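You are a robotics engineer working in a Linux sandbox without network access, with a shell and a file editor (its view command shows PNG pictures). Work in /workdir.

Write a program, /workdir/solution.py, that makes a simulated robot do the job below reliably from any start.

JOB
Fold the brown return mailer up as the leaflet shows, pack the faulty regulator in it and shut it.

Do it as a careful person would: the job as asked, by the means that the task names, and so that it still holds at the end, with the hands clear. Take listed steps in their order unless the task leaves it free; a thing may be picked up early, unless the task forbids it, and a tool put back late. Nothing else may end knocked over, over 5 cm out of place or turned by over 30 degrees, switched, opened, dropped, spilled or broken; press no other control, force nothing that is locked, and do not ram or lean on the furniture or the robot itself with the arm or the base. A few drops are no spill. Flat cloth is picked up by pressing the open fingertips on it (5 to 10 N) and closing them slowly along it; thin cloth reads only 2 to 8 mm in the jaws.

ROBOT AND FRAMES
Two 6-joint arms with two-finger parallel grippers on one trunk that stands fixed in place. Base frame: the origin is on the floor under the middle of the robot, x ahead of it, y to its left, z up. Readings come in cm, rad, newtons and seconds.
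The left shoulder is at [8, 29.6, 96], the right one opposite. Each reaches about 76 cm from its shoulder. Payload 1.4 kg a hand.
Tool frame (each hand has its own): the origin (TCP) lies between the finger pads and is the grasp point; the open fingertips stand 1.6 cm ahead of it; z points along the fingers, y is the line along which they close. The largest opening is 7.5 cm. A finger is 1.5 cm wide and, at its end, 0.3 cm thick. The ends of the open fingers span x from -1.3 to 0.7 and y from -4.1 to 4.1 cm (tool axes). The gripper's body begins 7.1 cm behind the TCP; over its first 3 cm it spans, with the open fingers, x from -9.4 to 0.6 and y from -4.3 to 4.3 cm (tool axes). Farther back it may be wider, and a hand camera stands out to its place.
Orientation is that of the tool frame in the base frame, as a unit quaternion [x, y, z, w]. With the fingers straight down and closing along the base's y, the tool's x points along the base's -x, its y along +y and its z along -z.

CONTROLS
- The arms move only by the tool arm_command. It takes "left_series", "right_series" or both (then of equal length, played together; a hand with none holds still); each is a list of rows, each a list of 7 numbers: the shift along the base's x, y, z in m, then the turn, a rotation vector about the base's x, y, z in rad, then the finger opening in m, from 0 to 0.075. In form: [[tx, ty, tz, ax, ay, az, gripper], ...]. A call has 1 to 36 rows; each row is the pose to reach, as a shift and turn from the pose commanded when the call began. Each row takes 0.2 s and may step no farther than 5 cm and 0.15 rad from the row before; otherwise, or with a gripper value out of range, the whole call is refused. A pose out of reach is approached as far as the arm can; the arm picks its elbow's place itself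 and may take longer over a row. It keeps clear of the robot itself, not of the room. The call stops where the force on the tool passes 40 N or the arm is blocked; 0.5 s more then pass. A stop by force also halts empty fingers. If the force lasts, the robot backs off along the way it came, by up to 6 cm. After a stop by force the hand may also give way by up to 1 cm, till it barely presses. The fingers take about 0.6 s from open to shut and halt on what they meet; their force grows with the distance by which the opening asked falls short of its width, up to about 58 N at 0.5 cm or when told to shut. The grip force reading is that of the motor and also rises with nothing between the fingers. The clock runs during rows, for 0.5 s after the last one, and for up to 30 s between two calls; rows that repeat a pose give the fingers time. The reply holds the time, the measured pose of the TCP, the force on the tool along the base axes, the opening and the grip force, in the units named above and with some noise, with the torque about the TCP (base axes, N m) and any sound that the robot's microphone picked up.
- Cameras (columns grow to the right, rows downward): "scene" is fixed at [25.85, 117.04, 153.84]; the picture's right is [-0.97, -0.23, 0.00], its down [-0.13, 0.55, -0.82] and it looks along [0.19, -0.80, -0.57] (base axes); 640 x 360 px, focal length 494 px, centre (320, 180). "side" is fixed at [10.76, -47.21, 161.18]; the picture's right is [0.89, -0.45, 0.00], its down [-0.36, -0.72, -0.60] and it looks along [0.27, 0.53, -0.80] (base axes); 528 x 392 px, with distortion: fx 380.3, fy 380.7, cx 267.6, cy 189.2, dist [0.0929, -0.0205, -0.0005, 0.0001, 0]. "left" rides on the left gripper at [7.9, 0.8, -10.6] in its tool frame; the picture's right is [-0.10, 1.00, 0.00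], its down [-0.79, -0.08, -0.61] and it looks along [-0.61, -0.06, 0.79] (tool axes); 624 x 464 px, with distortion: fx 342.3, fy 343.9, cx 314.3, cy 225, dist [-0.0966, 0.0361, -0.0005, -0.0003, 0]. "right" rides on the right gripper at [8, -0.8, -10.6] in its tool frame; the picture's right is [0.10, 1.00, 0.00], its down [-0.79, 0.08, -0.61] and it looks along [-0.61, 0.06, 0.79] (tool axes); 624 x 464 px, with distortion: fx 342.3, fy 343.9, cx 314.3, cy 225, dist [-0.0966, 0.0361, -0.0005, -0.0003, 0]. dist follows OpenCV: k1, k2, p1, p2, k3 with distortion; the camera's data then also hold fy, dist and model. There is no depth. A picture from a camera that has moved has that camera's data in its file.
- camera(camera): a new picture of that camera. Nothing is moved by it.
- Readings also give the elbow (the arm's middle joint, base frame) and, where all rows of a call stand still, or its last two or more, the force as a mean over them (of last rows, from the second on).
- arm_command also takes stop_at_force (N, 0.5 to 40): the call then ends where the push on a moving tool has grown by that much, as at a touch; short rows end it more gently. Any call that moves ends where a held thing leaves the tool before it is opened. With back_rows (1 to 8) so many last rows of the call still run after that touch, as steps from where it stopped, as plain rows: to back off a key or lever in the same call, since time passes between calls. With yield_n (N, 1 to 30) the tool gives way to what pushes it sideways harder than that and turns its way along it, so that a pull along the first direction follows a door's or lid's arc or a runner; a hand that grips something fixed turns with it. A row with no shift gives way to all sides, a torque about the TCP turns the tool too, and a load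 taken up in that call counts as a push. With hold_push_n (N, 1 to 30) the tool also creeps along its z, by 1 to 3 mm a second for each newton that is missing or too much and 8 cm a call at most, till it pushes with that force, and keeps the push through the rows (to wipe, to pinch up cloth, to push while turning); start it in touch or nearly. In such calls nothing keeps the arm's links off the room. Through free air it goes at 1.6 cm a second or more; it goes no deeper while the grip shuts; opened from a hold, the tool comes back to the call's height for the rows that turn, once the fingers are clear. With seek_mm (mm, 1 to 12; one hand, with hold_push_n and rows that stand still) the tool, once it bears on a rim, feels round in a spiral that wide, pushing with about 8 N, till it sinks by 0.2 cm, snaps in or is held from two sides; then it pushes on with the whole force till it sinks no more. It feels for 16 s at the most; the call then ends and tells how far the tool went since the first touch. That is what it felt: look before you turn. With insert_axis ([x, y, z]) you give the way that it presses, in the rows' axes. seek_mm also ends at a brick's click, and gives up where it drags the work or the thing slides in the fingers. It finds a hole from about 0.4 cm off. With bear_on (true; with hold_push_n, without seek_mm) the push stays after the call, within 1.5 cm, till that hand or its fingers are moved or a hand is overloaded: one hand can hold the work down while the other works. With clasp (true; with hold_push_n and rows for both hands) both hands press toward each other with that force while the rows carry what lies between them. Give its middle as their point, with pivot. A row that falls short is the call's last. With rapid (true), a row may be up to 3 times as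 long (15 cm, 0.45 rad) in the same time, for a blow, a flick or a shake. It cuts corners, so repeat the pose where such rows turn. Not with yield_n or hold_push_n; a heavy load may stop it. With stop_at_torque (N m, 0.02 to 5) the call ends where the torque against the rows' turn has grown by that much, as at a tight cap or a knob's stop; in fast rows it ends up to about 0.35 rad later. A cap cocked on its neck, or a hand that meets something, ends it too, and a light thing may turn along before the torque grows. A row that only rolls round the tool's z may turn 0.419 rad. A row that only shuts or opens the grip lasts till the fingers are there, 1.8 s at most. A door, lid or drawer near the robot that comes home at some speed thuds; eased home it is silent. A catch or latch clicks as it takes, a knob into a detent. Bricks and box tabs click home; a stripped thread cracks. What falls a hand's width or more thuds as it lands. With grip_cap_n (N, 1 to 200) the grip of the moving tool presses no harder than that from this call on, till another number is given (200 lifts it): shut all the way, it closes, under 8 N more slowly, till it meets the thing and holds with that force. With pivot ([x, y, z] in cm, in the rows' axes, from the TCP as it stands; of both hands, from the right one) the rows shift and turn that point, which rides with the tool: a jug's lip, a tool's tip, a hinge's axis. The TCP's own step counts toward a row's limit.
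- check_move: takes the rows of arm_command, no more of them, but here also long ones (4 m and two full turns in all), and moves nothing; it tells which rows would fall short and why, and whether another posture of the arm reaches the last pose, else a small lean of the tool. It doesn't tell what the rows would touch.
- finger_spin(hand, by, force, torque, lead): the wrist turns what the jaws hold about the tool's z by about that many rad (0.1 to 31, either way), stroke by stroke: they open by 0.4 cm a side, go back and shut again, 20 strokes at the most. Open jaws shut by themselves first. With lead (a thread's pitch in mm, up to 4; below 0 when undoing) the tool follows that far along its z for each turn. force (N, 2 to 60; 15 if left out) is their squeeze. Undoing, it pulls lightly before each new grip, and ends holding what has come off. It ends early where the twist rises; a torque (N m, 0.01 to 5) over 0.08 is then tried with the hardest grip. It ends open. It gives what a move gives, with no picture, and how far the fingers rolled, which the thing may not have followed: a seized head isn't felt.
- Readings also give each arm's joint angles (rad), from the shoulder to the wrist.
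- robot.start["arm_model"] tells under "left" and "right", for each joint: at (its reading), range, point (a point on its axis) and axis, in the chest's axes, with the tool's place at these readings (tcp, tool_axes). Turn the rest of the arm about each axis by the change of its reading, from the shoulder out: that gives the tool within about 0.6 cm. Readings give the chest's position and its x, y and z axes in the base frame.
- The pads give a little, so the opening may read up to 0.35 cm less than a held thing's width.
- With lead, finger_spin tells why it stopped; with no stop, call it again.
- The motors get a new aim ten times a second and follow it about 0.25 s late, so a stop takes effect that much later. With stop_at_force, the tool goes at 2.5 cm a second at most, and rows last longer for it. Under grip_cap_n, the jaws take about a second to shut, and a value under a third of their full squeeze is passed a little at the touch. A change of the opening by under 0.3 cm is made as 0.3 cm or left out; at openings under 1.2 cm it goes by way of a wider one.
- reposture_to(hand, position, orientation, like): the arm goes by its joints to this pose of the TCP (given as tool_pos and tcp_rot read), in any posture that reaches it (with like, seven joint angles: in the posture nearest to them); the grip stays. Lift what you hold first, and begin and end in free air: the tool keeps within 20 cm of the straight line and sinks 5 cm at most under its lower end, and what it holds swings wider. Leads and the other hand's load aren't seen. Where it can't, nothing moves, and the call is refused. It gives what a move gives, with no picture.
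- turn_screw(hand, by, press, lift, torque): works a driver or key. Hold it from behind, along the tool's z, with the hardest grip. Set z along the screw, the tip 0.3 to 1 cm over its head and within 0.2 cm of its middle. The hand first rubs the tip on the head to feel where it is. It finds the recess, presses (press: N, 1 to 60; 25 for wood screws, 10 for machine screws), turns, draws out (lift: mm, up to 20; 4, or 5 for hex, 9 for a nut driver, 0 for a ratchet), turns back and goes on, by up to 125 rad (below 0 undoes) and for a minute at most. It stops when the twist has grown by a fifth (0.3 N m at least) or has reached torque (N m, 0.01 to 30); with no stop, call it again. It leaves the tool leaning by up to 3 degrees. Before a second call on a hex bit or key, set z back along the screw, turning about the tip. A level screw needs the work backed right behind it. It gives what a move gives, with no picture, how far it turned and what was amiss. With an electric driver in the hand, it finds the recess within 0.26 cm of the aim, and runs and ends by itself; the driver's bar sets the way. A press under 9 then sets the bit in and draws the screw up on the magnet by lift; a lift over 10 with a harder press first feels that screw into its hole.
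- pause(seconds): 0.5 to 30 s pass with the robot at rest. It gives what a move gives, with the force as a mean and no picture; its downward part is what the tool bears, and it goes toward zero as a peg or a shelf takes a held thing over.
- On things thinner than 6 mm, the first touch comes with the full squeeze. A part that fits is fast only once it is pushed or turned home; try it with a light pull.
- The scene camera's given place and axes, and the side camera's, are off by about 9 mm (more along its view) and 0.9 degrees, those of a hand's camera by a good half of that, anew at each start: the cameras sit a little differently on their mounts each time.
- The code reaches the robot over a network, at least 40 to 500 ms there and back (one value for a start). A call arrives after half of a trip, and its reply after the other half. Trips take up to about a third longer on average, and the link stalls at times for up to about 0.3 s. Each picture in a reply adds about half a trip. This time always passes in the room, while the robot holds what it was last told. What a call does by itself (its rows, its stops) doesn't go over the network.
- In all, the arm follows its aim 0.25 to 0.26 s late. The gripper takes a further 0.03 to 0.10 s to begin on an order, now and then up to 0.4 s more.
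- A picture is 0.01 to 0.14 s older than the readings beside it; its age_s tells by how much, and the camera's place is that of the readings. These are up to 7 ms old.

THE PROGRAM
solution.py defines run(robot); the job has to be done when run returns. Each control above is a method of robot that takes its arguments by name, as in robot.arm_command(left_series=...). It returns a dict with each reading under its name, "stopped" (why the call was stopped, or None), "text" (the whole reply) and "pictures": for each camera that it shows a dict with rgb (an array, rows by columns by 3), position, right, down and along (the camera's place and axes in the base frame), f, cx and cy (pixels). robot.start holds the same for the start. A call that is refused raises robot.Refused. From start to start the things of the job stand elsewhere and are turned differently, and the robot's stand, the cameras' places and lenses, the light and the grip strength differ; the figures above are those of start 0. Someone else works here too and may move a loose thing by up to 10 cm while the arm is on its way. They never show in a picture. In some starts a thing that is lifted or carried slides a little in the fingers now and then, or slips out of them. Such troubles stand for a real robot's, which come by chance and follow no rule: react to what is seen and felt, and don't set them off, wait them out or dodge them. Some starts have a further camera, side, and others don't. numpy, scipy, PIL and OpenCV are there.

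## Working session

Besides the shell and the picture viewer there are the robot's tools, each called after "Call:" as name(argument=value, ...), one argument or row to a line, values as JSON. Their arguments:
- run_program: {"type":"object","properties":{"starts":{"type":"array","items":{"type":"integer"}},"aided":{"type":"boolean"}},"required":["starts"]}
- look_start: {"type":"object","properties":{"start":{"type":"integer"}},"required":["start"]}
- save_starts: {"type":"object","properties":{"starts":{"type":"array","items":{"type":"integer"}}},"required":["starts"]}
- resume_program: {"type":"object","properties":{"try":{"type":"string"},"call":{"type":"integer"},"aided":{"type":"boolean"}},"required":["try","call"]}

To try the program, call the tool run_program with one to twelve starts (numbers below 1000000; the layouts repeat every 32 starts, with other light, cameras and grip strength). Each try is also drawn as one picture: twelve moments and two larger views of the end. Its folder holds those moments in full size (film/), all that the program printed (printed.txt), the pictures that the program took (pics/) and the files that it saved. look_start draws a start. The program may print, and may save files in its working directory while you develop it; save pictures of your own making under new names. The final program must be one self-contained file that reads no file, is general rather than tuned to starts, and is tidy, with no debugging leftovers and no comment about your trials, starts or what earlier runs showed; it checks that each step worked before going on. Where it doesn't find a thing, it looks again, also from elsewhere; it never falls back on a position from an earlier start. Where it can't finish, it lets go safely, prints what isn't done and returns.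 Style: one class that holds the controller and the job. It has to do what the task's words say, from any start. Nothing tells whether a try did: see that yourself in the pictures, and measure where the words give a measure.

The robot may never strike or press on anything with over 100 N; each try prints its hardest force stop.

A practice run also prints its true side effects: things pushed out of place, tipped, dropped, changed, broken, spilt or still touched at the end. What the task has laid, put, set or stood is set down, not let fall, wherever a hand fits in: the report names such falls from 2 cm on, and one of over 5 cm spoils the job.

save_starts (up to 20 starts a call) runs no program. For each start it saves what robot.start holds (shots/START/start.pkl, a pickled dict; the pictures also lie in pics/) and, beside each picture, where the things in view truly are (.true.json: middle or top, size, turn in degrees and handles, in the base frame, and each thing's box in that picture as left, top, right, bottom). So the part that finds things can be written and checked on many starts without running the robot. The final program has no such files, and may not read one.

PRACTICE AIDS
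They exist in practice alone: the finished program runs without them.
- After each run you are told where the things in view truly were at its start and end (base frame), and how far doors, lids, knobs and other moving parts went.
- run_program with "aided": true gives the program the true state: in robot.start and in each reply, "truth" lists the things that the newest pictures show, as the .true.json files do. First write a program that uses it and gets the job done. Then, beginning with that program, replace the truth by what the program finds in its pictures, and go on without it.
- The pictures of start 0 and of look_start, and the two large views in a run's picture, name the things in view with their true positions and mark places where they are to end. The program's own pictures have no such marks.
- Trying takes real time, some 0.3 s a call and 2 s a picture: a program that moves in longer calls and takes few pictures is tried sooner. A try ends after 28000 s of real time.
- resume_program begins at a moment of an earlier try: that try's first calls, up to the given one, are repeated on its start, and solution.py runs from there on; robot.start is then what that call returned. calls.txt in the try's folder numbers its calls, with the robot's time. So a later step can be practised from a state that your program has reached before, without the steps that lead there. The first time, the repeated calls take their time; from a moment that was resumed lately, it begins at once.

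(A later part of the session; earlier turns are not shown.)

Call:
run_program(
  starts=[182,183,184,185,186,187],
)

```text
start 182: the program ran to its end; ended at 1047 s after 409 calls; force stops 0; side effects: none; picture: runs/160_start182/film.png
truly, at the start (base frame, cm): brown return mailer middle [39.6, 12.2, 74.1], turned -113.0 degrees; faulty regulator middle [41.7, -22.3, 76.0], turned 58.0 degrees; brown return mailer inside top [40.0, 12.1, 74.3], turned -113.0 degrees; brown return mailer right inner wall middle [32.7, -4.3, 74.1], turned to 0.0 degrees (shut 90.0, open 0.0); brown return mailer front wall middle [32.0, 15.4, 74.1], turned to 0.0 degrees (shut 90.0, open 0.0); brown return mailer left front ear middle [36.5, 25.9, 74.1], turned to -0.0 degrees (shut 90.0, open 0.0); brown return mailer right wall top middle [33.8, -1.6, 74.1], turned to 0.0 degrees (shut 90.0, open 0.0); brown return mailer right outer wall middle [35.0, 1.1, 74.1], turned to -0.0 degrees (shut 90.0, open 0.0); brown return mailer left outer wall middle [44.2, 23.3, 74.1], turned to -0.0 degrees (shut 90.0, open 0.0); brown return mailer right back ear middle [42.7, -1.5, 74.1], turned to 0.0 degrees (shut 90.0, open 0.0); brown return mailer left wall top middle [45.4, 26.1, 74.1], turned to 0.0 degrees (shut 90.0, open 0.0); brown return mailer right front ear middle [27.6, 4.8, 74.1], turned to -0.0 degrees (shut 90.0, open 0.0); brown return mailer left inner wall middle [46.5, 28.8, 74.1], turned to 0.0 degrees (shut 90.0, open 0.0); regulator tray middle [41.5, -22.6, 74.7], turned 58.0 degrees; brown return mailer back wall middle [47.3, 9.0, 74.1], turned to -0.0 degrees (shut 90.0, open 0.0); brown return mailer left back ear middle [51.5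, 19.7, 74.1], turned to 0.0 degrees (shut 90.0, open 0.0)
truly, at the end (base frame, cm): brown return mailer middle [40.5, 11.8, 74.1], turned -87.0 degrees; faulty regulator middle [41.2, 12.5, 75.9], turned 94.0 degrees; brown return mailer inside top [40.9, 11.8, 74.3], turned -87.0 degrees; regulator tray middle [41.5, -22.6, 74.7], turned 58.0 degrees; brown return mailer left wall top middle [40.0, 20.8, 79.4], turned to 90.9 degrees (shut 90.0, open 0.0); brown return mailer left front ear middle [36.8, 20.7, 76.7], turned to 89.5 degrees (shut 90.0, open 0.0); brown return mailer left outer wall middle [40.0, 21.2, 76.8], turned to 89.5 degrees (shut 90.0, open 0.0); brown return mailer left inner wall middle [40.0, 20.4, 76.8], turned to 88.3 degrees (shut 90.0, open 0.0); brown return mailer left lid wing middle [40.1, 19.9, 77.3], turned to 92.3 degrees (shut 90.0, open 0.0); brown return mailer left back ear middle [43.1, 21.0, 76.6], turned to 89.5 degrees (shut 90.0, open 0.0); brown return mailer lid middle [40.5, 11.8, 79.2], turned to 91.0 degrees (shut 90.0, open 0.0); brown return mailer front wall middle [34.8, 11.5, 76.8], turned to 89.1 degrees (shut 90.0, open 0.0); brown return mailer tuck flap middle [35.1, 11.5, 76.7], turned to 88.5 degrees (shut 90.0, open 0.0); brown return mailer back wall middle [46.1, 12.1, 76.8], turned to 91.4 degrees (shut 90.0, open 0.0)
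truly, parts that move: brown return mailer right inner wall turns from 90 (shut) to 0 (open) degrees: 0 at the start, 0 to 110.6 on the way, 87.1 at the end; brown return mailer front wall turns from 90 (shut) to 0 (open) degrees: 0 at the start, 0 to 100 on the way, 89.1 at the end; brown return mailer left front ear turns from 90 (shut) to 0 (open) degrees: -0 at the start, -0 to 165.9 on the way, 89.5 at the end; brown return mailer right wall top turns from 90 (shut) to 0 (open) degrees: 0 at the start, -0.1 to 98.3 on the way, 92.1 at the end; brown return mailer right outer wall turns from 90 (shut) to 0 (open) degrees: -0 at the start, -0 to 90.5 on the way, 89.5 at the end; brown return mailer left outer wall turns from 90 (shut) to 0 (open) degrees: -0 at the start, -0 to 90.5 on the way, 89.5 at the end; brown return mailer right back ear turns from 90 (shut) to 0 (open) degrees: 0 at the start, -47.4 to 147.2 on the way, 89.5 at the end; brown return mailer left wall top turns from 90 (shut) to 0 (open) degrees: 0 at the start, 0 to 98.2 on the way, 90.9 at the end
The regulator is packed and the mailer is shut.

start 183: the program ran to its end; ended at 1143 s after 409 calls; force stops 0; side effects: none; picture: runs/160_start183/film.png
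truly, at the start (base frame, cm): brown return mailer middle [49.2, 24.4, 74.1], turned -77.0 degrees; faulty regulator middle [58.2, -8.5, 76.0], turned -45.0 degrees; brown return mailer inside top [49.6, 24.5, 74.3], turned -77.0 degrees; brown return mailer left front ear middle [38.7, 33.8, 74.1], turned to -0.0 degrees (shut 90.0, open 0.0); brown return mailer front wall middle [41.1, 22.6, 74.1], turned to 0.0 degrees (shut 90.0, open 0.0); brown return mailer left outer wall middle [46.5, 36.1, 74.1], turned to -0.0 degrees (shut 90.0, open 0.0); brown return mailer left wall top middle [45.8, 39.0, 74.1], turned to 0.0 degrees (shut 90.0, open 0.0); brown return mailer left inner wall middle [45.2, 41.9, 74.1], turned to 0.0 degrees (shut 90.0, open 0.0); brown return mailer right front ear middle [43.8, 11.4, 74.1], turned to -0.0 degrees (shut 90.0, open 0.0); brown return mailer left back ear middle [54.6, 37.4, 74.1], turned to 0.0 degrees (shut 90.0, open 0.0); brown return mailer right outer wall middle [51.8, 12.7, 74.1], turned to -0.0 degrees (shut 90.0, open 0.0); brown return mailer back wall middle [57.3, 26.3, 74.1], turned to -0.0 degrees (shut 90.0, open 0.0); brown return mailer right wall top middle [52.5, 9.8, 74.1], turned to 0.0 degrees (shut 90.0, open 0.0); brown return mailer right inner wall middle [53.2, 7.0, 74.1], turned to 0.0 degrees (shut 90.0, open 0.0); brown return mailer right back ear middle [59.7, 15.1, 74.1], turned to 0.0 degrees (shut 90.0, open 0.0); brown return mailer left lid wing middle [63.1, 38.0, 74.1], turned to 0.0 degrees (shut 90.0, open 0.0)
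truly, at the end (base frame, cm): brown return mailer middle [41.2, 11.1, 74.1], turned -87.0 degrees; faulty regulator middle [41.5, 11.4, 75.9], turned 71.0 degrees; brown return mailer inside top [41.6, 11.1, 74.3], turned -87.0 degrees; brown return mailer left wall top middle [40.7, 20.1, 79.4], turned to 92.3 degrees (shut 90.0, open 0.0); brown return mailer left front ear middle [37.5, 19.9, 76.7], turned to 89.5 degrees (shut 90.0, open 0.0); brown return mailer left outer wall middle [40.7, 20.4, 76.8], turned to 89.5 degrees (shut 90.0, open 0.0); brown return mailer left inner wall middle [40.7, 19.7, 76.8], turned to 86.9 degrees (shut 90.0, open 0.0); brown return mailer left lid wing middle [40.8, 19.2, 77.3], turned to 92.5 degrees (shut 90.0, open 0.0); brown return mailer left back ear middle [43.8, 20.2, 76.6], turned to 89.5 degrees (shut 90.0, open 0.0); brown return mailer lid middle [41.3, 11.1, 79.2], turned to 91.1 degrees (shut 90.0, open 0.0); brown return mailer front wall middle [35.5, 10.8, 76.8], turned to 89.2 degrees (shut 90.0, open 0.0); brown return mailer tuck flap middle [35.8, 10.8, 76.7], turned to 88.4 degrees (shut 90.0, open 0.0); brown return mailer back wall middle [46.8, 11.4, 76.8], turned to 91.3 degrees (shut 90.0, open 0.0)
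truly, parts that move: brown return mailer left front ear turns from 90 (shut) to 0 (open) degrees: -0 at the start, -0 to 167.1 on the way, 89.5 at the end; brown return mailer front wall turns from 90 (shut) to 0 (open) degrees: 0 at the start, 0 to 94.5 on the way, 89.2 at the end; brown return mailer left outer wall turns from 90 (shut) to 0 (open) degrees: -0 at the start, -0.1 to 90.5 on the way, 89.5 at the end; brown return mailer left wall top turns from 90 (shut) to 0 (open) degrees: 0 at the start, 0 to 99 on the way, 92.3 at the end; brown return mailer left inner wall turns from 90 (shut) to 0 (open) degrees: 0 at the start, 0 to 109.2 on the way, 86.9 at the end; brown return mailer right front ear turns from 90 (shut) to 0 (open) degrees: -0 at the start, -0 to 151.3 on the way, 89.5 at the end; brown return mailer left back ear turns from 90 (shut) to 0 (open) degrees: 0 at the start, -53.4 to 150.6 on the way, 89.5 at the end; brown return mailer right outer wall turns from 90 (shut) to 0 (open) degrees: -0 at the start, -0 to 90.5 on the way, 89.5 at the end
The regulator is packed and the mailer is shut.

start 184: the program ran to its end; ended at 1051 s after 376 calls; force stops 0; side effects: none; picture: runs/160_start184/film.png
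truly, at the start (base frame, cm): brown return mailer middle [42.0, 11.0, 74.1], turned 20.0 degrees; faulty regulator middle [52.4, -23.4, 76.0], turned -29.0 degrees; brown return mailer inside top [41.8, 11.4, 74.3], turned 20.0 degrees; brown return mailer left back ear middle [28.4, 14.8, 74.1], turned to 0.0 degrees (shut 90.0, open 0.0); brown return mailer left outer wall middle [30.7, 7.0, 74.1], turned to -0.0 degrees (shut 90.0, open 0.0); brown return mailer left wall top middle [27.9, 6.0, 74.1], turned to -0.0 degrees (shut 90.0, open 0.0); brown return mailer left lid wing middle [26.9, 23.2, 74.1], turned to 0.0 degrees (shut 90.0, open 0.0); brown return mailer back wall middle [39.2, 18.8, 74.1], turned to -0.0 degrees (shut 90.0, open 0.0); brown return mailer left inner wall middle [25.1, 5.0, 74.1], turned to -0.0 degrees (shut 90.0, open 0.0); brown return mailer lid middle [36.4, 26.5, 74.1], turned to -0.0 degrees (shut 90.0, open 0.0); brown return mailer left front ear middle [33.9, -0.5, 74.1], turned to -0.0 degrees (shut 90.0, open 0.0); brown return mailer front wall middle [44.8, 3.2, 74.1], turned to 0.0 degrees (shut 90.0, open 0.0); brown return mailer tuck flap middle [33.8, 33.8, 74.1], turned to -0.0 degrees (shut 90.0, open 0.0); brown return mailer right back ear middle [50.0, 22.6, 74.1], turned to 0.0 degrees (shut 90.0, open 0.0); brown return mailer right lid wing middle [45.9, 30.0, 74.1], turned to 0.0 degrees (shut 90.0, open 0.0); brown return mailer right outer wall middle [53.3, 15.1, 74.1], turned to -0.0 degrees (shut 90.0, open 0.0)
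truly, at the end (base frame, cm): brown return mailer middle [39.9, 11.4, 74.1], turned -88.0 degrees; faulty regulator middle [40.5, 11.7, 75.9], turned 94.0 degrees; brown return mailer inside top [40.3, 11.4, 74.3], turned -88.0 degrees; brown return mailer left wall top middle [39.6, 20.4, 79.4], turned to 92.4 degrees (shut 90.0, open 0.0); brown return mailer left front ear middle [36.3, 20.3, 76.7], turned to 89.5 degrees (shut 90.0, open 0.0); brown return mailer left outer wall middle [39.5, 20.7, 76.8], turned to 89.5 degrees (shut 90.0, open 0.0); brown return mailer left inner wall middle [39.6, 20.0, 76.8], turned to 86.9 degrees (shut 90.0, open 0.0); brown return mailer left lid wing middle [39.6, 19.5, 77.3], turned to 93.1 degrees (shut 90.0, open 0.0); brown return mailer left back ear middle [42.7, 20.5, 76.6], turned to 89.5 degrees (shut 90.0, open 0.0); regulator tray middle [52.1, -23.3, 74.7], turned -29.0 degrees; brown return mailer lid middle [40.0, 11.4, 79.2], turned to 91.0 degrees (shut 90.0, open 0.0); brown return mailer front wall middle [34.2, 11.2, 76.8], turned to 89.1 degrees (shut 90.0, open 0.0); brown return mailer tuck flap middle [34.5, 11.2, 76.7], turned to 88.5 degrees (shut 90.0, open 0.0); brown return mailer back wall middle [45.5, 11.6, 76.8], turned to 91.4 degrees (shut 90.0, open 0.0)
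truly, parts that move: brown return mailer left back ear turns from 90 (shut) to 0 (open) degrees: 0 at the start, -60.9 to 149.3 on the way, 89.5 at the end; brown return mailer left outer wall turns from 90 (shut) to 0 (open) degrees: -0 at the start, -0 to 90.5 on the way, 89.5 at the end; brown return mailer left wall top turns from 90 (shut) to 0 (open) degrees: -0 at the start, -0 to 98.3 on the way, 92.4 at the end; brown return mailer left lid wing turns from 90 (shut) to 0 (open) degrees: 0 at the start, 0 to 157.7 on the way, 93.1 at the end; brown return mailer back wall turns from 90 (shut) to 0 (open) degrees: -0 at the start, -0.1 to 155.3 on the way, 91.4 at the end; brown return mailer left inner wall turns from 90 (shut) to 0 (open) degrees: -0 at the start, -0 to 107.9 on the way, 86.9 at the end; brown return mailer lid turns from 90 (shut) to 0 (open) degrees: -0 at the start, -13.5 to 91 on the way, 91 at the end; brown return mailer left front ear turns from 90 (shut) to 0 (open) degrees: -0 at the start, -0.1 to 159.2 on the way, 89.5 at the end
The regulator is packed and the mailer is shut.

start 185: the program ran to its end; ended at 1066 s after 397 calls; force stops 0; side effects: none; picture: runs/160_start185/film.png
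truly, at the start (base frame, cm): brown return mailer middle [48.5, 21.3, 74.1], turned -103.0 degrees; faulty regulator middle [56.1, -15.0, 76.0], turned 99.0 degrees; brown return mailer inside top [48.9, 21.2, 74.3], turned -103.0 degrees; brown return mailer front wall middle [40.5, 23.2, 74.1], turned to 0.0 degrees (shut 90.0, open 0.0); brown return mailer right front ear middle [37.9, 12.0, 74.1], turned to -0.0 degrees (shut 90.0, open 0.0); brown return mailer left front ear middle [43.2, 34.4, 74.1], turned to -0.0 degrees (shut 90.0, open 0.0); brown return mailer right outer wall middle [45.8, 9.7, 74.1], turned to -0.0 degrees (shut 90.0, open 0.0); brown return mailer left outer wall middle [51.3, 33.0, 74.1], turned to -0.0 degrees (shut 90.0, open 0.0); brown return mailer right wall top middle [45.1, 6.7, 74.1], turned to 0.0 degrees (shut 90.0, open 0.0); brown return mailer left wall top middle [51.9, 35.9, 74.1], turned to 0.0 degrees (shut 90.0, open 0.0); brown return mailer right inner wall middle [44.4, 3.9, 74.1], turned to 0.0 degrees (shut 90.0, open 0.0); brown return mailer back wall middle [56.6, 19.4, 74.1], turned to -0.0 degrees (shut 90.0, open 0.0); brown return mailer left inner wall middle [52.6, 38.8, 74.1], turned to 0.0 degrees (shut 90.0, open 0.0); brown return mailer right back ear middle [53.8, 8.3, 74.1], turned to 0.0 degrees (shut 90.0, open 0.0); brown return mailer left back ear middle [59.1, 30.6, 74.1], turned to 0.0 degrees (shut 90.0, open 0.0); regulator tray middle [56.2, -15.4, 74.7], turned 99.0 degrees
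truly, at the end (base frame, cm): brown return mailer middle [41.9, 11.0, 74.1], turned -87.0 degrees; brown return mailer inside top [42.3, 11.0, 74.3], turned -87.0 degrees; brown return mailer left wall top middle [41.4, 20.0, 79.4], turned to 92.1 degrees (shut 90.0, open 0.0); brown return mailer left front ear middle [38.2, 19.8, 76.7], turned to 89.5 degrees (shut 90.0, open 0.0); brown return mailer left outer wall middle [41.4, 20.4, 76.8], turned to 89.5 degrees (shut 90.0, open 0.0); brown return mailer left inner wall middle [41.4, 19.6, 76.8], turned to 87.2 degrees (shut 90.0, open 0.0); brown return mailer left lid wing middle [41.4, 19.2, 77.3], turned to 91.4 degrees (shut 90.0, open 0.0); brown return mailer left back ear middle [44.5, 20.2, 76.6], turned to 89.5 degrees (shut 90.0, open 0.0); brown return mailer lid middle [41.9, 11.0, 79.2], turned to 91.0 degrees (shut 90.0, open 0.0); brown return mailer front wall middle [36.2, 10.7, 76.8], turned to 89.1 degrees (shut 90.0, open 0.0); brown return mailer tuck flap middle [36.5, 10.7, 76.7], turned to 88.5 degrees (shut 90.0, open 0.0); regulator tray middle [56.2, -15.4, 74.7], turned 99.0 degrees; brown return mailer back wall middle [47.5, 11.3, 76.8], turned to 91.4 degrees (shut 90.0, open 0.0)
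truly, parts that move: brown return mailer front wall turns from 90 (shut) to 0 (open) degrees: 0 at the start, 0 to 91.4 on the way, 89.1 at the end; brown return mailer right front ear turns from 90 (shut) to 0 (open) degrees: -0 at the start, -0 to 155.4 on the way, 89.5 at the end; brown return mailer left front ear turns from 90 (shut) to 0 (open) degrees: -0 at the start, -0 to 163.6 on the way, 89.5 at the end; brown return mailer right outer wall turns from 90 (shut) to 0 (open) degrees: -0 at the start, -0 to 90.5 on the way, 89.5 at the end; brown return mailer left outer wall turns from 90 (shut) to 0 (open) degrees: -0 at the start, -0 to 90.5 on the way, 89.5 at the end; brown return mailer right wall top turns from 90 (shut) to 0 (open) degrees: 0 at the start, -0.1 to 99.1 on the way, 92.4 at the end; brown return mailer left wall top turns from 90 (shut) to 0 (open) degrees: 0 at the start, 0 to 98.9 on the way, 92.1 at the end; brown return mailer right inner wall turns from 90 (shut) to 0 (open) degrees: 0 at the start, 0 to 106.9 on the way, 86.8 at the end
The regulator is packed and the mailer is shut.

start 186: the program ran to its end; ended at 1058 s after 407 calls; force stops 0; side effects: none; picture: runs/160_start186/film.png
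truly, at the start (base frame, cm): brown return mailer middle [46.7, 18.0, 74.1], turned -68.0 degrees; faulty regulator middle [52.5, -20.9, 76.0], turned 174.0 degrees; brown return mailer inside top [47.1, 18.1, 74.3], turned -68.0 degrees; brown return mailer left front ear middle [34.9, 25.6, 74.1], turned to -0.0 degrees (shut 90.0, open 0.0); brown return mailer front wall middle [39.0, 14.9, 74.1], turned to 0.0 degrees (shut 90.0, open 0.0); brown return mailer left outer wall middle [42.3, 29.1, 74.1], turned to -0.0 degrees (shut 90.0, open 0.0); brown return mailer left wall top middle [41.2, 31.9, 74.1], turned to 0.0 degrees (shut 90.0, open 0.0); brown return mailer left inner wall middle [40.1, 34.6, 74.1], turned to 0.0 degrees (shut 90.0, open 0.0); brown return mailer left back ear middle [50.1, 31.6, 74.1], turned to 0.0 degrees (shut 90.0, open 0.0); brown return mailer right front ear middle [43.3, 4.3, 74.1], turned to -0.0 degrees (shut 90.0, open 0.0); brown return mailer back wall middle [54.4, 21.0, 74.1], turned to -0.0 degrees (shut 90.0, open 0.0); brown return mailer right outer wall middle [51.1, 6.8, 74.1], turned to -0.0 degrees (shut 90.0, open 0.0); regulator tray middle [52.9, -21.0, 74.7], turned 174.0 degrees; brown return mailer right wall top middle [52.2, 4.0, 74.1], turned to 0.0 degrees (shut 90.0, open 0.0); brown return mailer left lid wing middle [58.4, 33.5, 74.1], turned to 0.0 degrees (shut 90.0, open 0.0); brown return mailer right back ear middle [58.5, 10.3, 74.1], turned to 0.0 degrees (shut 90.0, open 0.0)
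truly, at the end (base frame, cm): brown return mailer middle [39.9, 9.7, 74.1], turned -91.0 degrees; faulty regulator middle [40.2, 9.1, 75.9], turned -92.0 degrees; brown return mailer inside top [40.3, 9.7, 74.3], turned -91.0 degrees; brown return mailer left wall top middle [40.1, 18.7, 79.4], turned to 92.3 degrees (shut 90.0, open 0.0); brown return mailer left front ear middle [36.9, 18.8, 76.7], turned to 89.5 degrees (shut 90.0, open 0.0); brown return mailer left outer wall middle [40.1, 19.1, 76.8], turned to 89.5 degrees (shut 90.0, open 0.0); brown return mailer left inner wall middle [40.1, 18.4, 76.8], turned to 86.9 degrees (shut 90.0, open 0.0); brown return mailer left lid wing middle [40.1, 17.8, 77.3], turned to 92.5 degrees (shut 90.0, open 0.0); brown return mailer left back ear middle [43.2, 18.7, 76.6], turned to 89.5 degrees (shut 90.0, open 0.0); regulator tray middle [52.9, -21.0, 74.7], turned 174.0 degrees; brown return mailer front wall middle [34.2, 9.8, 76.8], turned to 89.0 degrees (shut 90.0, open 0.0); brown return mailer tuck flap middle [34.5, 9.8, 76.7], turned to 88.5 degrees (shut 90.0, open 0.0); brown return mailer lid middle [40.0, 9.7, 79.2], turned to 91.0 degrees (shut 90.0, open 0.0)
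truly, parts that move: brown return mailer left front ear turns from 90 (shut) to 0 (open) degrees: -0 at the start, -0 to 159.9 on the way, 89.5 at the end; brown return mailer front wall turns from 90 (shut) to 0 (open) degrees: 0 at the start, 0 to 97 on the way, 89 at the end; brown return mailer left outer wall turns from 90 (shut) to 0 (open) degrees: -0 at the start, -0 to 90.5 on the way, 89.5 at the end; brown return mailer left wall top turns from 90 (shut) to 0 (open) degrees: 0 at the start, 0 to 99 on the way, 92.3 at the end; brown return mailer left inner wall turns from 90 (shut) to 0 (open) degrees: 0 at the start, 0 to 111.3 on the way, 86.9 at the end; brown return mailer left back ear turns from 90 (shut) to 0 (open) degrees: 0 at the start, -47.8 to 148.5 on the way, 89.5 at the end; brown return mailer right front ear turns from 90 (shut) to 0 (open) degrees: -0 at the start, -0 to 153.6 on the way, 89.5 at the end; brown return mailer back wall turns from 90 (shut) to 0 (open) degrees: -0 at the start, -0.1 to 151.5 on the way, 91.4 at the end
The regulator is packed and the mailer is shut.

start 187: the program ran to its end; ended at 1128 s after 408 calls; force stops 0; side effects: none; picture: runs/160_start187/film.png
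truly, at the start (base frame, cm): brown return mailer middle [46.3, 26.2, 74.1], turned -112.0 degrees; faulty regulator middle [52.9, -12.2, 76.0], turned -161.0 degrees; brown return mailer inside top [46.6, 26.0, 74.3], turned -112.0 degrees; brown return mailer front wall middle [38.6, 29.2, 74.1], turned to 0.0 degrees (shut 90.0, open 0.0); brown return mailer right front ear middle [34.5, 18.5, 74.1], turned to -0.0 degrees (shut 90.0, open 0.0); brown return mailer left front ear middle [42.9, 39.9, 74.1], turned to -0.0 degrees (shut 90.0, open 0.0); brown return mailer right outer wall middle [41.9, 15.0, 74.1], turned to -0.0 degrees (shut 90.0, open 0.0); brown return mailer right wall top middle [40.8, 12.3, 74.1], turned to 0.0 degrees (shut 90.0, open 0.0); brown return mailer right inner wall middle [39.7, 9.5, 74.1], turned to 0.0 degrees (shut 90.0, open 0.0); brown return mailer left outer wall middle [50.7, 37.3, 74.1], turned to -0.0 degrees (shut 90.0, open 0.0); brown return mailer back wall middle [54.0, 23.1, 74.1], turned to -0.0 degrees (shut 90.0, open 0.0); brown return mailer left wall top middle [51.8, 40.1, 74.1], turned to 0.0 degrees (shut 90.0, open 0.0); brown return mailer right back ear middle [49.6, 12.5, 74.1], turned to 0.0 degrees (shut 90.0, open 0.0); brown return mailer left inner wall middle [52.9, 42.8, 74.1], turned to 0.0 degrees (shut 90.0, open 0.0); brown return mailer left back ear middle [58.1, 33.8, 74.1], turned to 0.0 degrees (shut 90.0, open 0.0); brown return mailer lid middle [61.6, 20.1, 74.1], turned to -0.0 degrees (shut 90.0, open 0.0)
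truly, at the end (base frame, cm): brown return mailer middle [40.9, 10.9, 74.1], turned -86.0 degrees; brown return mailer inside top [41.3, 11.0, 74.3], turned -86.0 degrees; brown return mailer left wall top middle [40.3, 19.9, 79.4], turned to 92.3 degrees (shut 90.0, open 0.0); brown return mailer left front ear middle [37.1, 19.7, 76.7], turned to 89.5 degrees (shut 90.0, open 0.0); brown return mailer left outer wall middle [40.2, 20.3, 76.8], turned to 89.5 degrees (shut 90.0, open 0.0); brown return mailer left inner wall middle [40.3, 19.5, 76.8], turned to 86.9 degrees (shut 90.0, open 0.0); brown return mailer left lid wing middle [40.3, 19.1, 77.3], turned to 90.8 degrees (shut 90.0, open 0.0); brown return mailer left back ear middle [43.4, 20.1, 76.6], turned to 89.5 degrees (shut 90.0, open 0.0); brown return mailer lid middle [40.9, 10.9, 79.2], turned to 91.0 degrees (shut 90.0, open 0.0); brown return mailer front wall middle [35.2, 10.5, 76.8], turned to 89.1 degrees (shut 90.0, open 0.0); brown return mailer tuck flap middle [35.5, 10.5, 76.7], turned to 88.5 degrees (shut 90.0, open 0.0); regulator tray middle [53.3, -12.1, 74.7], turned -161.0 degrees; brown return mailer back wall middle [46.5, 11.3, 76.8], turned to 91.4 degrees (shut 90.0, open 0.0)
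truly, parts that move: brown return mailer front wall turns from 90 (shut) to 0 (open) degrees: 0 at the start, 0 to 95.9 on the way, 89.1 at the end; brown return mailer right front ear turns from 90 (shut) to 0 (open) degrees: -0 at the start, -0 to 160.7 on the way, 89.5 at the end; brown return mailer left front ear turns from 90 (shut) to 0 (open) degrees: -0 at the start, -0 to 164.3 on the way, 89.5 at the end; brown return mailer right outer wall turns from 90 (shut) to 0 (open) degrees: -0 at the start, -0 to 90.5 on the way, 89.5 at the end; brown return mailer right wall top turns from 90 (shut) to 0 (open) degrees: 0 at the start, -0.2 to 99.2 on the way, 93 at the end; brown return mailer right inner wall turns from 90 (shut) to 0 (open) degrees: 0 at the start, 0 to 110 on the way, 86.2 at the end; brown return mailer left outer wall turns from 90 (shut) to 0 (open) degrees: -0 at the start, -0 to 90.5 on the way, 89.5 at the end; brown return mailer back wall turns from 90 (shut) to 0 (open) degrees: -0 at the start, -0.1 to 154.3 on the way, 91.4 at the end
The regulator is packed and the mailer is shut.
```

Call:
run_program(
  starts=[188,189,190,191,192,193],
)

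```text
start 188: the program ran to its end; ended at 1072 s after 397 calls; force stops 0; side effects: none; picture: runs/161_start188/film.png
truly, at the start (base frame, cm): brown return mailer middle [39.4, 5.6, 74.1], turned -80.0 degrees; faulty regulator middle [51.8, -25.6, 76.0], turned 40.0 degrees; brown return mailer inside top [39.7, 5.7, 74.3], turned -80.0 degrees; brown return mailer left front ear middle [29.4, 15.5, 74.1], turned to -0.0 degrees (shut 90.0, open 0.0); brown return mailer front wall middle [31.2, 4.2, 74.1], turned to 0.0 degrees (shut 90.0, open 0.0); brown return mailer left outer wall middle [37.3, 17.4, 74.1], turned to -0.0 degrees (shut 90.0, open 0.0); brown return mailer left wall top middle [36.8, 20.4, 74.1], turned to 0.0 degrees (shut 90.0, open 0.0); brown return mailer left inner wall middle [36.3, 23.2, 74.1], turned to 0.0 degrees (shut 90.0, open 0.0); brown return mailer left back ear middle [45.5, 18.3, 74.1], turned to 0.0 degrees (shut 90.0, open 0.0); brown return mailer back wall middle [47.5, 7.0, 74.1], turned to -0.0 degrees (shut 90.0, open 0.0); brown return mailer right front ear middle [33.2, -7.1, 74.1], turned to -0.0 degrees (shut 90.0, open 0.0); brown return mailer right outer wall middle [41.4, -6.2, 74.1], turned to -0.0 degrees (shut 90.0, open 0.0); brown return mailer right wall top middle [41.9, -9.2, 74.1], turned to 0.0 degrees (shut 90.0, open 0.0); brown return mailer left lid wing middle [54.0, 18.4, 74.1], turned to 0.0 degrees (shut 90.0, open 0.0); brown return mailer right back ear middle [49.3, -4.3, 74.1], turned to 0.0 degrees (shut 90.0, open 0.0); brown return mailer lid middle [55.6, 8.4, 74.1], turned to -0.0 degrees (shut 90.0, open 0.0)
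truly, at the end (base frame, cm): brown return mailer middle [40.6, 11.9, 74.1], turned -87.0 degrees; faulty regulator middle [41.0, 12.4, 75.9], turned 94.0 degrees; brown return mailer inside top [41.0, 12.0, 74.3], turned -87.0 degrees; brown return mailer left wall top middle [40.1, 21.0, 79.5], turned to 89.5 degrees (shut 90.0, open 0.0); regulator tray middle [51.5, -25.9, 74.7], turned 40.0 degrees; brown return mailer left front ear middle [36.9, 20.8, 76.7], turned to 89.5 degrees (shut 90.0, open 0.0); brown return mailer left outer wall middle [40.1, 21.3, 76.8], turned to 89.5 degrees (shut 90.0, open 0.0); brown return mailer left inner wall middle [40.1, 20.6, 76.9], turned to 89.7 degrees (shut 90.0, open 0.0); brown return mailer left lid wing middle [40.2, 20.2, 77.3], turned to 88.8 degrees (shut 90.0, open 0.0); brown return mailer left back ear middle [43.2, 21.1, 76.6], turned to 89.5 degrees (shut 90.0, open 0.0); brown return mailer lid middle [40.6, 11.9, 79.2], turned to 91.0 degrees (shut 90.0, open 0.0); brown return mailer front wall middle [34.9, 11.6, 76.8], turned to 89.1 degrees (shut 90.0, open 0.0); brown return mailer tuck flap middle [35.2, 11.7, 76.7], turned to 88.5 degrees (shut 90.0, open 0.0); brown return mailer back wall middle [46.2, 12.2, 76.8], turned to 91.4 degrees (shut 90.0, open 0.0)
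truly, parts that move: brown return mailer left front ear turns from 90 (shut) to 0 (open) degrees: -0 at the start, -0 to 163.9 on the way, 89.5 at the end; brown return mailer front wall turns from 90 (shut) to 0 (open) degrees: 0 at the start, 0 to 95 on the way, 89.1 at the end; brown return mailer left outer wall turns from 90 (shut) to 0 (open) degrees: -0 at the start, -0 to 90.5 on the way, 89.5 at the end; brown return mailer left wall top turns from 90 (shut) to 0 (open) degrees: 0 at the start, -0.4 to 98.2 on the way, 89.5 at the end; brown return mailer left inner wall turns from 90 (shut) to 0 (open) degrees: 0 at the start, 0 to 110.7 on the way, 89.7 at the end; brown return mailer left back ear turns from 90 (shut) to 0 (open) degrees: 0 at the start, -49 to 147.6 on the way, 89.5 at the end; brown return mailer back wall turns from 90 (shut) to 0 (open) degrees: -0 at the start, -0 to 151.9 on the way, 91.4 at the end; brown return mailer right front ear turns from 90 (shut) to 0 (open) degrees: -0 at the start, -0 to 152.8 on the way, 89.5 at the end
The regulator is packed and the mailer is shut.

start 189: the program ran to its end; ended at 1059 s after 397 calls; force stops 0; side effects: none; picture: runs/161_start189/film.png
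truly, at the start (base frame, cm): brown return mailer middle [39.6, 9.9, 74.1], turned -59.0 degrees; faulty regulator middle [42.8, -28.1, 76.0], turned -89.0 degrees; brown return mailer inside top [39.9, 10.1, 74.3], turned -59.0 degrees; brown return mailer right front ear middle [38.5, -4.2, 74.1], turned to -0.0 degrees (shut 90.0, open 0.0); brown return mailer left front ear middle [26.6, 15.4, 74.1], turned to -0.0 degrees (shut 90.0, open 0.0); brown return mailer front wall middle [32.5, 5.6, 74.1], turned to 0.0 degrees (shut 90.0, open 0.0); brown return mailer left outer wall middle [33.4, 20.1, 74.1], turned to -0.0 degrees (shut 90.0, open 0.0); brown return mailer left wall top middle [31.8, 22.7, 74.1], turned to 0.0 degrees (shut 90.0, open 0.0); brown return mailer left inner wall middle [30.3, 25.2, 74.1], turned to 0.0 degrees (shut 90.0, open 0.0); brown return mailer left back ear middle [40.6, 23.9, 74.1], turned to 0.0 degrees (shut 90.0, open 0.0); brown return mailer right outer wall middle [45.8, -0.4, 74.1], turned to -0.0 degrees (shut 90.0, open 0.0); brown return mailer right wall top middle [47.3, -3.0, 74.1], turned to 0.0 degrees (shut 90.0, open 0.0); brown return mailer back wall middle [46.7, 14.2, 74.1], turned to -0.0 degrees (shut 90.0, open 0.0); brown return mailer right inner wall middle [48.9, -5.5, 74.1], turned to 0.0 degrees (shut 90.0, open 0.0); regulator tray middle [42.8, -27.7, 74.7], turned -89.0 degrees; brown return mailer right back ear middle [52.5, 4.3, 74.1], turned to 0.0 degrees (shut 90.0, open 0.0)
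truly, at the end (base frame, cm): brown return mailer middle [39.8, 9.1, 74.1], turned -93.0 degrees; faulty regulator middle [40.2, 8.4, 75.9], turned -92.0 degrees; brown return mailer inside top [40.2, 9.0, 74.3], turned -93.0 degrees; regulator tray middle [42.8, -27.7, 74.7], turned -89.0 degrees; brown return mailer left wall top middle [40.3, 18.1, 79.4], turned to 92.2 degrees (shut 90.0, open 0.0); brown return mailer left front ear middle [37.1, 18.2, 76.7], turned to 89.5 degrees (shut 90.0, open 0.0); brown return mailer left outer wall middle [40.3, 18.4, 76.8], turned to 89.5 degrees (shut 90.0, open 0.0); brown return mailer left inner wall middle [40.3, 17.7, 76.8], turned to 87.0 degrees (shut 90.0, open 0.0); brown return mailer left lid wing middle [40.2, 17.3, 77.3], turned to 89.2 degrees (shut 90.0, open 0.0); brown return mailer left back ear middle [43.4, 17.9, 76.6], turned to 89.5 degrees (shut 90.0, open 0.0); brown return mailer front wall middle [34.1, 9.4, 76.8], turned to 89.1 degrees (shut 90.0, open 0.0); brown return mailer tuck flap middle [34.4, 9.4, 76.7], turned to 88.4 degrees (shut 90.0, open 0.0); brown return mailer lid middle [39.8, 9.1, 79.2], turned to 91.1 degrees (shut 90.0, open 0.0)
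truly, parts that move: brown return mailer right front ear turns from 90 (shut) to 0 (open) degrees: -0 at the start, -0 to 155.6 on the way, 89.5 at the end; brown return mailer left front ear turns from 90 (shut) to 0 (open) degrees: -0 at the start, -0 to 162.7 on the way, 89.5 at the end; brown return mailer front wall turns from 90 (shut) to 0 (open) degrees: 0 at the start, 0 to 91.6 on the way, 89.1 at the end; brown return mailer left outer wall turns from 90 (shut) to 0 (open) degrees: -0 at the start, -0 to 90.5 on the way, 89.5 at the end; brown return mailer left wall top turns from 90 (shut) to 0 (open) degrees: 0 at the start, 0 to 98.8 on the way, 92.2 at the end; brown return mailer left inner wall turns from 90 (shut) to 0 (open) degrees: 0 at the start, 0 to 110.5 on the way, 87 at the end; brown return mailer left back ear turns from 90 (shut) to 0 (open) degrees: 0 at the start, -58.7 to 150.9 on the way, 89.5 at the end; brown return mailer right outer wall turns from 90 (shut) to 0 (open) degrees: -0 at the start, -0 to 90.5 on the way, 89.5 at the end
The regulator is packed and the mailer is shut.

start 190: the program ran to its end; ended at 1271 s after 433 calls; force stops 1, the hardest at 40 N; side effects: none; picture: runs/161_start190/film.png
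truly, at the start (base frame, cm): brown return mailer middle [49.3, 27.9, 74.1], turned -58.0 degrees; faulty regulator middle [56.7, -11.7, 76.0], turned -88.0 degrees; brown return mailer inside top [49.6, 28.1, 74.3], turned -58.0 degrees; brown return mailer left inner wall middle [39.8, 43.1, 74.1], turned to 0.0 degrees (shut 90.0, open 0.0); brown return mailer left wall top middle [41.4, 40.6, 74.1], turned to 0.0 degrees (shut 90.0, open 0.0); brown return mailer left outer wall middle [42.9, 38.1, 74.1], turned to -0.0 degrees (shut 90.0, open 0.0); brown return mailer left front ear middle [36.3, 33.3, 74.1], turned to -0.0 degrees (shut 90.0, open 0.0); brown return mailer left back ear middle [50.2, 41.9, 74.1], turned to 0.0 degrees (shut 90.0, open 0.0); brown return mailer left lid wing middle [58.0, 45.2, 74.1], turned to 0.0 degrees (shut 90.0, open 0.0); regulator tray middle [56.7, -11.3, 74.7], turned -88.0 degrees
truly, at the end (base frame, cm): brown return mailer middle [40.4, 11.4, 74.1], turned -88.0 degrees; faulty regulator middle [40.7, 11.6, 75.9], turned -99.0 degrees; brown return mailer inside top [40.8, 11.4, 74.3], turned -88.0 degrees; brown return mailer left wall top middle [40.1, 20.4, 79.4], turned to 92.6 degrees (shut 90.0, open 0.0); brown return mailer left front ear middle [36.8, 20.3, 76.7], turned to 89.5 degrees (shut 90.0, open 0.0); brown return mailer left outer wall middle [40.0, 20.8, 76.8], turned to 89.5 degrees (shut 90.0, open 0.0); brown return mailer left inner wall middle [40.1, 20.1, 76.8], turned to 86.7 degrees (shut 90.0, open 0.0); brown return mailer left lid wing middle [40.1, 19.6, 77.3], turned to 91.6 degrees (shut 90.0, open 0.0); brown return mailer left back ear middle [43.2, 20.6, 76.6], turned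 to 89.5 degrees (shut 90.0, open 0.0); brown return mailer lid middle [40.5, 11.4, 79.2], turned to 91.1 degrees (shut 90.0, open 0.0); brown return mailer front wall middle [34.8, 11.2, 76.8], turned to 89.1 degrees (shut 90.0, open 0.0); brown return mailer tuck flap middle [35.1, 11.2, 76.7], turned to 88.5 degrees (shut 90.0, open 0.0); brown return mailer back wall middle [46.0, 11.7, 76.8], turned to 91.3 degrees (shut 90.0, open 0.0)
truly, parts that move: brown return mailer left inner wall turns from 90 (shut) to 0 (open) degrees: 0 at the start, 0 to 101.2 on the way, 86.7 at the end; brown return mailer left wall top turns from 90 (shut) to 0 (open) degrees: 0 at the start, 0 to 99 on the way, 92.6 at the end; brown return mailer left outer wall turns from 90 (shut) to 0 (open) degrees: -0 at the start, -0.2 to 90.5 on the way, 89.5 at the end; brown return mailer left front ear turns from 90 (shut) to 0 (open) degrees: -0 at the start, -0 to 167.7 on the way, 89.5 at the end; brown return mailer left back ear turns from 90 (shut) to 0 (open) degrees: 0 at the start, -45.3 to 146.6 on the way, 89.5 at the end; brown return mailer left lid wing turns from 90 (shut) to 0 (open) degrees: 0 at the start, 0 to 153.7 on the way, 91.6 at the end; brown return mailer front wall turns from 90 (shut) to 0 (open) degrees: 0 at the start, 0 to 91.6 on the way, 89.1 at the end; brown return mailer back wall turns from 90 (shut) to 0 (open) degrees: -0 at the start, -0.1 to 150.9 on the way, 91.3 at the end
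Trouble while folding the crease "tuck": stopped in row 10 (left hand): the force on the tool passed its limit at 40 N (the readings are from after the stop); the commanded pose is now the measured one
The regulator is packed and the mailer is shut.

start 191: the program ran to its end; ended at 1073 s after 417 calls; force stops 0; side effects: none; picture: runs/161_start191/film.png
truly, at the start (base frame, cm): brown return mailer middle [46.9, 12.7, 74.1], turned -75.0 degrees; faulty regulator middle [40.1, -25.2, 76.0], turned 173.0 degrees; brown return mailer inside top [47.3, 12.8, 74.3], turned -75.0 degrees; brown return mailer left front ear middle [36.0, 21.6, 74.1], turned to -0.0 degrees (shut 90.0, open 0.0); brown return mailer front wall middle [39.0, 10.5, 74.1], turned to 0.0 degrees (shut 90.0, open 0.0); brown return mailer left outer wall middle [43.7, 24.3, 74.1], turned to -0.0 degrees (shut 90.0, open 0.0); brown return mailer left wall top middle [42.9, 27.2, 74.1], turned to 0.0 degrees (shut 90.0, open 0.0); brown return mailer left inner wall middle [42.2, 30.0, 74.1], turned to 0.0 degrees (shut 90.0, open 0.0); brown return mailer left back ear middle [51.8, 26.0, 74.1], turned to 0.0 degrees (shut 90.0, open 0.0); brown return mailer right front ear middle [42.1, -0.5, 74.1], turned to -0.0 degrees (shut 90.0, open 0.0); brown return mailer back wall middle [55.0, 14.9, 74.1], turned to -0.0 degrees (shut 90.0, open 0.0); brown return mailer right outer wall middle [50.1, 1.2, 74.1], turned to -0.0 degrees (shut 90.0, open 0.0); brown return mailer right wall top middle [50.9, -1.7, 74.1], turned to 0.0 degrees (shut 90.0, open 0.0); regulator tray middle [40.5, -25.3, 74.7], turned 173.0 degrees; brown return mailer right back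 ear middle [57.9, 3.9, 74.1], turned to 0.0 degrees (shut 90.0, open 0.0); brown return mailer left lid wing middle [60.2, 26.9, 74.1], turned to 0.0 degrees (shut 90.0, open 0.0)
truly, at the end (base frame, cm): brown return mailer middle [41.9, 12.0, 74.1], turned -89.0 degrees; faulty regulator middle [42.6, 11.2, 75.9], turned -90.0 degrees; brown return mailer inside top [42.3, 12.0, 74.3], turned -89.0 degrees; regulator tray middle [40.5, -25.3, 74.7], turned 173.0 degrees; brown return mailer left wall top middle [41.7, 21.1, 79.4], turned to 92.1 degrees (shut 90.0, open 0.0); brown return mailer left front ear middle [38.5, 21.0, 76.7], turned to 89.5 degrees (shut 90.0, open 0.0); brown return mailer left outer wall middle [41.7, 21.4, 76.8], turned to 89.5 degrees (shut 90.0, open 0.0); brown return mailer left inner wall middle [41.7, 20.7, 76.8], turned to 87.1 degrees (shut 90.0, open 0.0); brown return mailer left lid wing middle [41.7, 20.1, 77.3], turned to 92.7 degrees (shut 90.0, open 0.0); brown return mailer left back ear middle [44.8, 21.1, 76.6], turned to 89.5 degrees (shut 90.0, open 0.0); brown return mailer front wall middle [36.2, 11.9, 76.8], turned to 89.1 degrees (shut 90.0, open 0.0); brown return mailer tuck flap middle [36.5, 11.9, 76.7], turned to 88.4 degrees (shut 90.0, open 0.0); brown return mailer lid middle [41.9, 12.0, 79.2], turned to 91.1 degrees (shut 90.0, open 0.0); brown return mailer back wall middle [47.5, 12.1, 76.8], turned to 91.3 degrees (shut 90.0, open 0.0)
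truly, parts that move: brown return mailer left front ear turns from 90 (shut) to 0 (open) degrees: -0 at the start, -0 to 161.9 on the way, 89.5 at the end; brown return mailer front wall turns from 90 (shut) to 0 (open) degrees: 0 at the start, 0 to 93.2 on the way, 89.1 at the end; brown return mailer left outer wall turns from 90 (shut) to 0 (open) degrees: -0 at the start, -0 to 90.5 on the way, 89.5 at the end; brown return mailer left wall top turns from 90 (shut) to 0 (open) degrees: 0 at the start, 0 to 98.4 on the way, 92.1 at the end; brown return mailer left inner wall turns from 90 (shut) to 0 (open) degrees: 0 at the start, 0 to 106.8 on the way, 87.1 at the end; brown return mailer left back ear turns from 90 (shut) to 0 (open) degrees: 0 at the start, -51.3 to 147.1 on the way, 89.5 at the end; brown return mailer right front ear turns from 90 (shut) to 0 (open) degrees: -0 at the start, -0.1 to 151.8 on the way, 89.5 at the end; brown return mailer back wall turns from 90 (shut) to 0 (open) degrees: -0 at the start, -0.1 to 152.5 on the way, 91.3 at the end
The regulator is packed and the mailer is shut.

start 192: the program ran to its end; ended at 1021 s after 375 calls; force stops 0; side effects: none; picture: runs/161_start192/film.png
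truly, at the start (base frame, cm): brown return mailer middle [43.1, 24.0, 74.1], turned 34.0 degrees; faulty regulator middle [49.6, -11.9, 76.0], turned -152.0 degrees; brown return mailer inside top [42.8, 24.4, 74.3], turned 34.0 degrees; brown return mailer left back ear middle [29.0, 24.3, 74.1], turned to 0.0 degrees (shut 90.0, open 0.0); brown return mailer left outer wall middle [33.1, 17.3, 74.1], turned to -0.0 degrees (shut 90.0, open 0.0); brown return mailer left wall top middle [30.7, 15.6, 74.1], turned to 0.0 degrees (shut 90.0, open 0.0); brown return mailer back wall middle [38.4, 30.9, 74.1], turned to -0.0 degrees (shut 90.0, open 0.0); brown return mailer left inner wall middle [28.2, 13.9, 74.1], turned to 0.0 degrees (shut 90.0, open 0.0); brown return mailer left lid wing middle [25.4, 32.0, 74.1], turned to 0.0 degrees (shut 90.0, open 0.0); brown return mailer lid middle [33.8, 37.6, 74.1], turned to -0.0 degrees (shut 90.0, open 0.0); brown return mailer left front ear middle [38.2, 10.8, 74.1], turned to -0.0 degrees (shut 90.0, open 0.0); brown return mailer front wall middle [47.7, 17.2, 74.1], turned to 0.0 degrees (shut 90.0, open 0.0); brown return mailer tuck flap middle [29.4, 44.0, 74.1], turned to -0.0 degrees (shut 90.0, open 0.0); brown return mailer right back ear middle [47.9, 37.2, 74.1], turned to 0.0 degrees (shut 90.0, open 0.0); brown return mailer right outer wall middle [53.0, 30.8, 74.1], turned to -0.0 degrees (shut 90.0, open 0.0); brown return mailer right lid wing middle [42.1, 43.4, 74.1], turned to 0.0 degrees (shut 90.0, open 0.0)
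truly, at the end (base frame, cm): brown return mailer middle [41.0, 10.3, 74.1], turned -91.0 degrees; faulty regulator middle [41.7, 9.7, 75.9], turned -90.0 degrees; brown return mailer inside top [41.4, 10.3, 74.3], turned -91.0 degrees; brown return mailer left wall top middle [41.2, 19.3, 79.5], turned to 89.1 degrees (shut 90.0, open 0.0); brown return mailer left front ear middle [38.0, 19.4, 76.7], turned to 89.5 degrees (shut 90.0, open 0.0); brown return mailer left outer wall middle [41.2, 19.6, 76.8], turned to 89.5 degrees (shut 90.0, open 0.0); brown return mailer left inner wall middle [41.2, 18.9, 76.9], turned to 90.2 degrees (shut 90.0, open 0.0); brown return mailer left lid wing middle [41.2, 18.4, 77.3], turned to 91.2 degrees (shut 90.0, open 0.0); brown return mailer left back ear middle [44.3, 19.2, 76.6], turned to 89.5 degrees (shut 90.0, open 0.0); brown return mailer front wall middle [35.3, 10.4, 76.8], turned to 89.1 degrees (shut 90.0, open 0.0); brown return mailer tuck flap middle [35.6, 10.4, 76.7], turned to 88.5 degrees (shut 90.0, open 0.0); brown return mailer lid middle [41.1, 10.3, 79.2], turned to 91.0 degrees (shut 90.0, open 0.0); regulator tray middle [49.9, -11.7, 74.7], turned -152.0 degrees; brown return mailer back wall middle [46.6, 10.2, 76.8], turned to 91.4 degrees (shut 90.0, open 0.0)
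truly, parts that move: brown return mailer left back ear turns from 90 (shut) to 0 (open) degrees: 0 at the start, -52 to 152.4 on the way, 89.5 at the end; brown return mailer left outer wall turns from 90 (shut) to 0 (open) degrees: -0 at the start, -0.1 to 90.5 on the way, 89.5 at the end; brown return mailer left wall top turns from 90 (shut) to 0 (open) degrees: 0 at the start, 0 to 98.3 on the way, 89.1 at the end; brown return mailer back wall turns from 90 (shut) to 0 (open) degrees: -0 at the start, -0.1 to 152.7 on the way, 91.4 at the end; brown return mailer left inner wall turns from 90 (shut) to 0 (open) degrees: 0 at the start, 0 to 111.7 on the way, 90.2 at the end; brown return mailer left lid wing turns from 90 (shut) to 0 (open) degrees: 0 at the start, 0 to 153.1 on the way, 91.2 at the end; brown return mailer lid turns from 90 (shut) to 0 (open) degrees: -0 at the start, -9.2 to 91.1 on the way, 91 at the end; brown return mailer left front ear turns from 90 (shut) to 0 (open) degrees: -0 at the start, -0 to 165.9 on the way, 89.5 at the end
The regulator is packed and the mailer is shut.

start 193: the program ran to its end; ended at 2049 s after 753 calls; force stops 0; side effects: none; picture: runs/161_start193/film.png
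truly, at the start (base frame, cm): brown return mailer middle [46.9, 2.6, 74.1], turned -99.0 degrees; faulty regulator middle [52.4, -25.3, 76.0], turned 57.0 degrees; brown return mailer inside top [47.3, 2.6, 74.3], turned -99.0 degrees; brown return mailer left front ear middle [40.6, 15.2, 74.1], turned to -0.0 degrees (shut 90.0, open 0.0); brown return mailer front wall middle [38.7, 3.9, 74.1], turned to 0.0 degrees (shut 90.0, open 0.0); brown return mailer left outer wall middle [48.8, 14.5, 74.1], turned to -0.0 degrees (shut 90.0, open 0.0); brown return mailer left wall top middle [49.3, 17.4, 74.1], turned to 0.0 degrees (shut 90.0, open 0.0); brown return mailer left inner wall middle [49.7, 20.3, 74.1], turned to 0.0 degrees (shut 90.0, open 0.0); brown return mailer right front ear middle [37.0, -7.4, 74.1], turned to -0.0 degrees (shut 90.0, open 0.0); brown return mailer left back ear middle [56.8, 12.7, 74.1], turned to 0.0 degrees (shut 90.0, open 0.0); brown return mailer right outer wall middle [45.0, -9.2, 74.1], turned to -0.0 degrees (shut 90.0, open 0.0); brown return mailer back wall middle [55.1, 1.3, 74.1], turned to -0.0 degrees (shut 90.0, open 0.0); brown return mailer right wall top middle [44.6, -12.2, 74.1], turned to 0.0 degrees (shut 90.0, open 0.0); brown return mailer right inner wall middle [44.1, -15.1, 74.1], turned to 0.0 degrees (shut 90.0, open 0.0); brown return mailer right back ear middle [53.2, -10.0, 74.1], turned to 0.0 degrees (shut 90.0, open 0.0); brown return mailer left lid wing middle [64.9, 10.0, 74.1], turned to 0.0 degrees (shut 90.0, open 0.0)
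truly, at the end (base frame, cm): brown return mailer middle [40.1, 10.7, 74.1], turned -92.0 degrees; faulty regulator middle [40.6, 11.1, 75.9], turned 90.0 degrees; brown return mailer inside top [40.5, 10.7, 74.3], turned -92.0 degrees; brown return mailer left wall top middle [40.4, 19.7, 79.4], turned to 92.2 degrees (shut 90.0, open 0.0); brown return mailer left front ear middle [37.2, 19.8, 76.7], turned to 89.5 degrees (shut 90.0, open 0.0); brown return mailer left outer wall middle [40.4, 20.1, 76.8], turned to 89.5 degrees (shut 90.0, open 0.0); brown return mailer left inner wall middle [40.4, 19.3, 76.8], turned to 87.0 degrees (shut 90.0, open 0.0); regulator tray middle [52.2, -25.6, 74.7], turned 57.0 degrees; brown return mailer left lid wing middle [40.3, 18.8, 77.3], turned to 92.9 degrees (shut 90.0, open 0.0); brown return mailer left back ear middle [43.5, 19.6, 76.6], turned to 89.5 degrees (shut 90.0, open 0.0); brown return mailer front wall middle [34.4, 10.9, 76.8], turned to 89.1 degrees (shut 90.0, open 0.0); brown return mailer tuck flap middle [34.7, 10.9, 76.7], turned to 88.5 degrees (shut 90.0, open 0.0); brown return mailer lid middle [40.1, 10.7, 79.2], turned to 91.0 degrees (shut 90.0, open 0.0); brown return mailer back wall middle [45.7, 10.5, 76.8], turned to 91.4 degrees (shut 90.0, open 0.0)
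truly, parts that move: brown return mailer left front ear turns from 90 (shut) to 0 (open) degrees: -0 at the start, -0 to 162.5 on the way, 89.5 at the end; brown return mailer front wall turns from 90 (shut) to 0 (open) degrees: 0 at the start, -0.1 to 95.2 on the way, 89.1 at the end; brown return mailer left outer wall turns from 90 (shut) to 0 (open) degrees: -0 at the start, -0 to 90.5 on the way, 89.5 at the end; brown return mailer left wall top turns from 90 (shut) to 0 (open) degrees: 0 at the start, -0.1 to 98.3 on the way, 92.2 at the end; brown return mailer left inner wall turns from 90 (shut) to 0 (open) degrees: 0 at the start, 0 to 108.3 on the way, 87 at the end; brown return mailer right front ear turns from 90 (shut) to 0 (open) degrees: -0 at the start, -0.1 to 155.5 on the way, 89.5 at the end; brown return mailer left back ear turns from 90 (shut) to 0 (open) degrees: 0 at the start, -50.4 to 151.6 on the way, 89.5 at the end; brown return mailer right outer wall turns from 90 (shut) to 0 (open) degrees: -0 at the start, -0 to 90.5 on the way, 89.5 at the end
Trouble while laying the blank out: the blank does not follow
Trouble while laying the blank out: the blank does not follow
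The regulator is packed and the mailer is shut.
```

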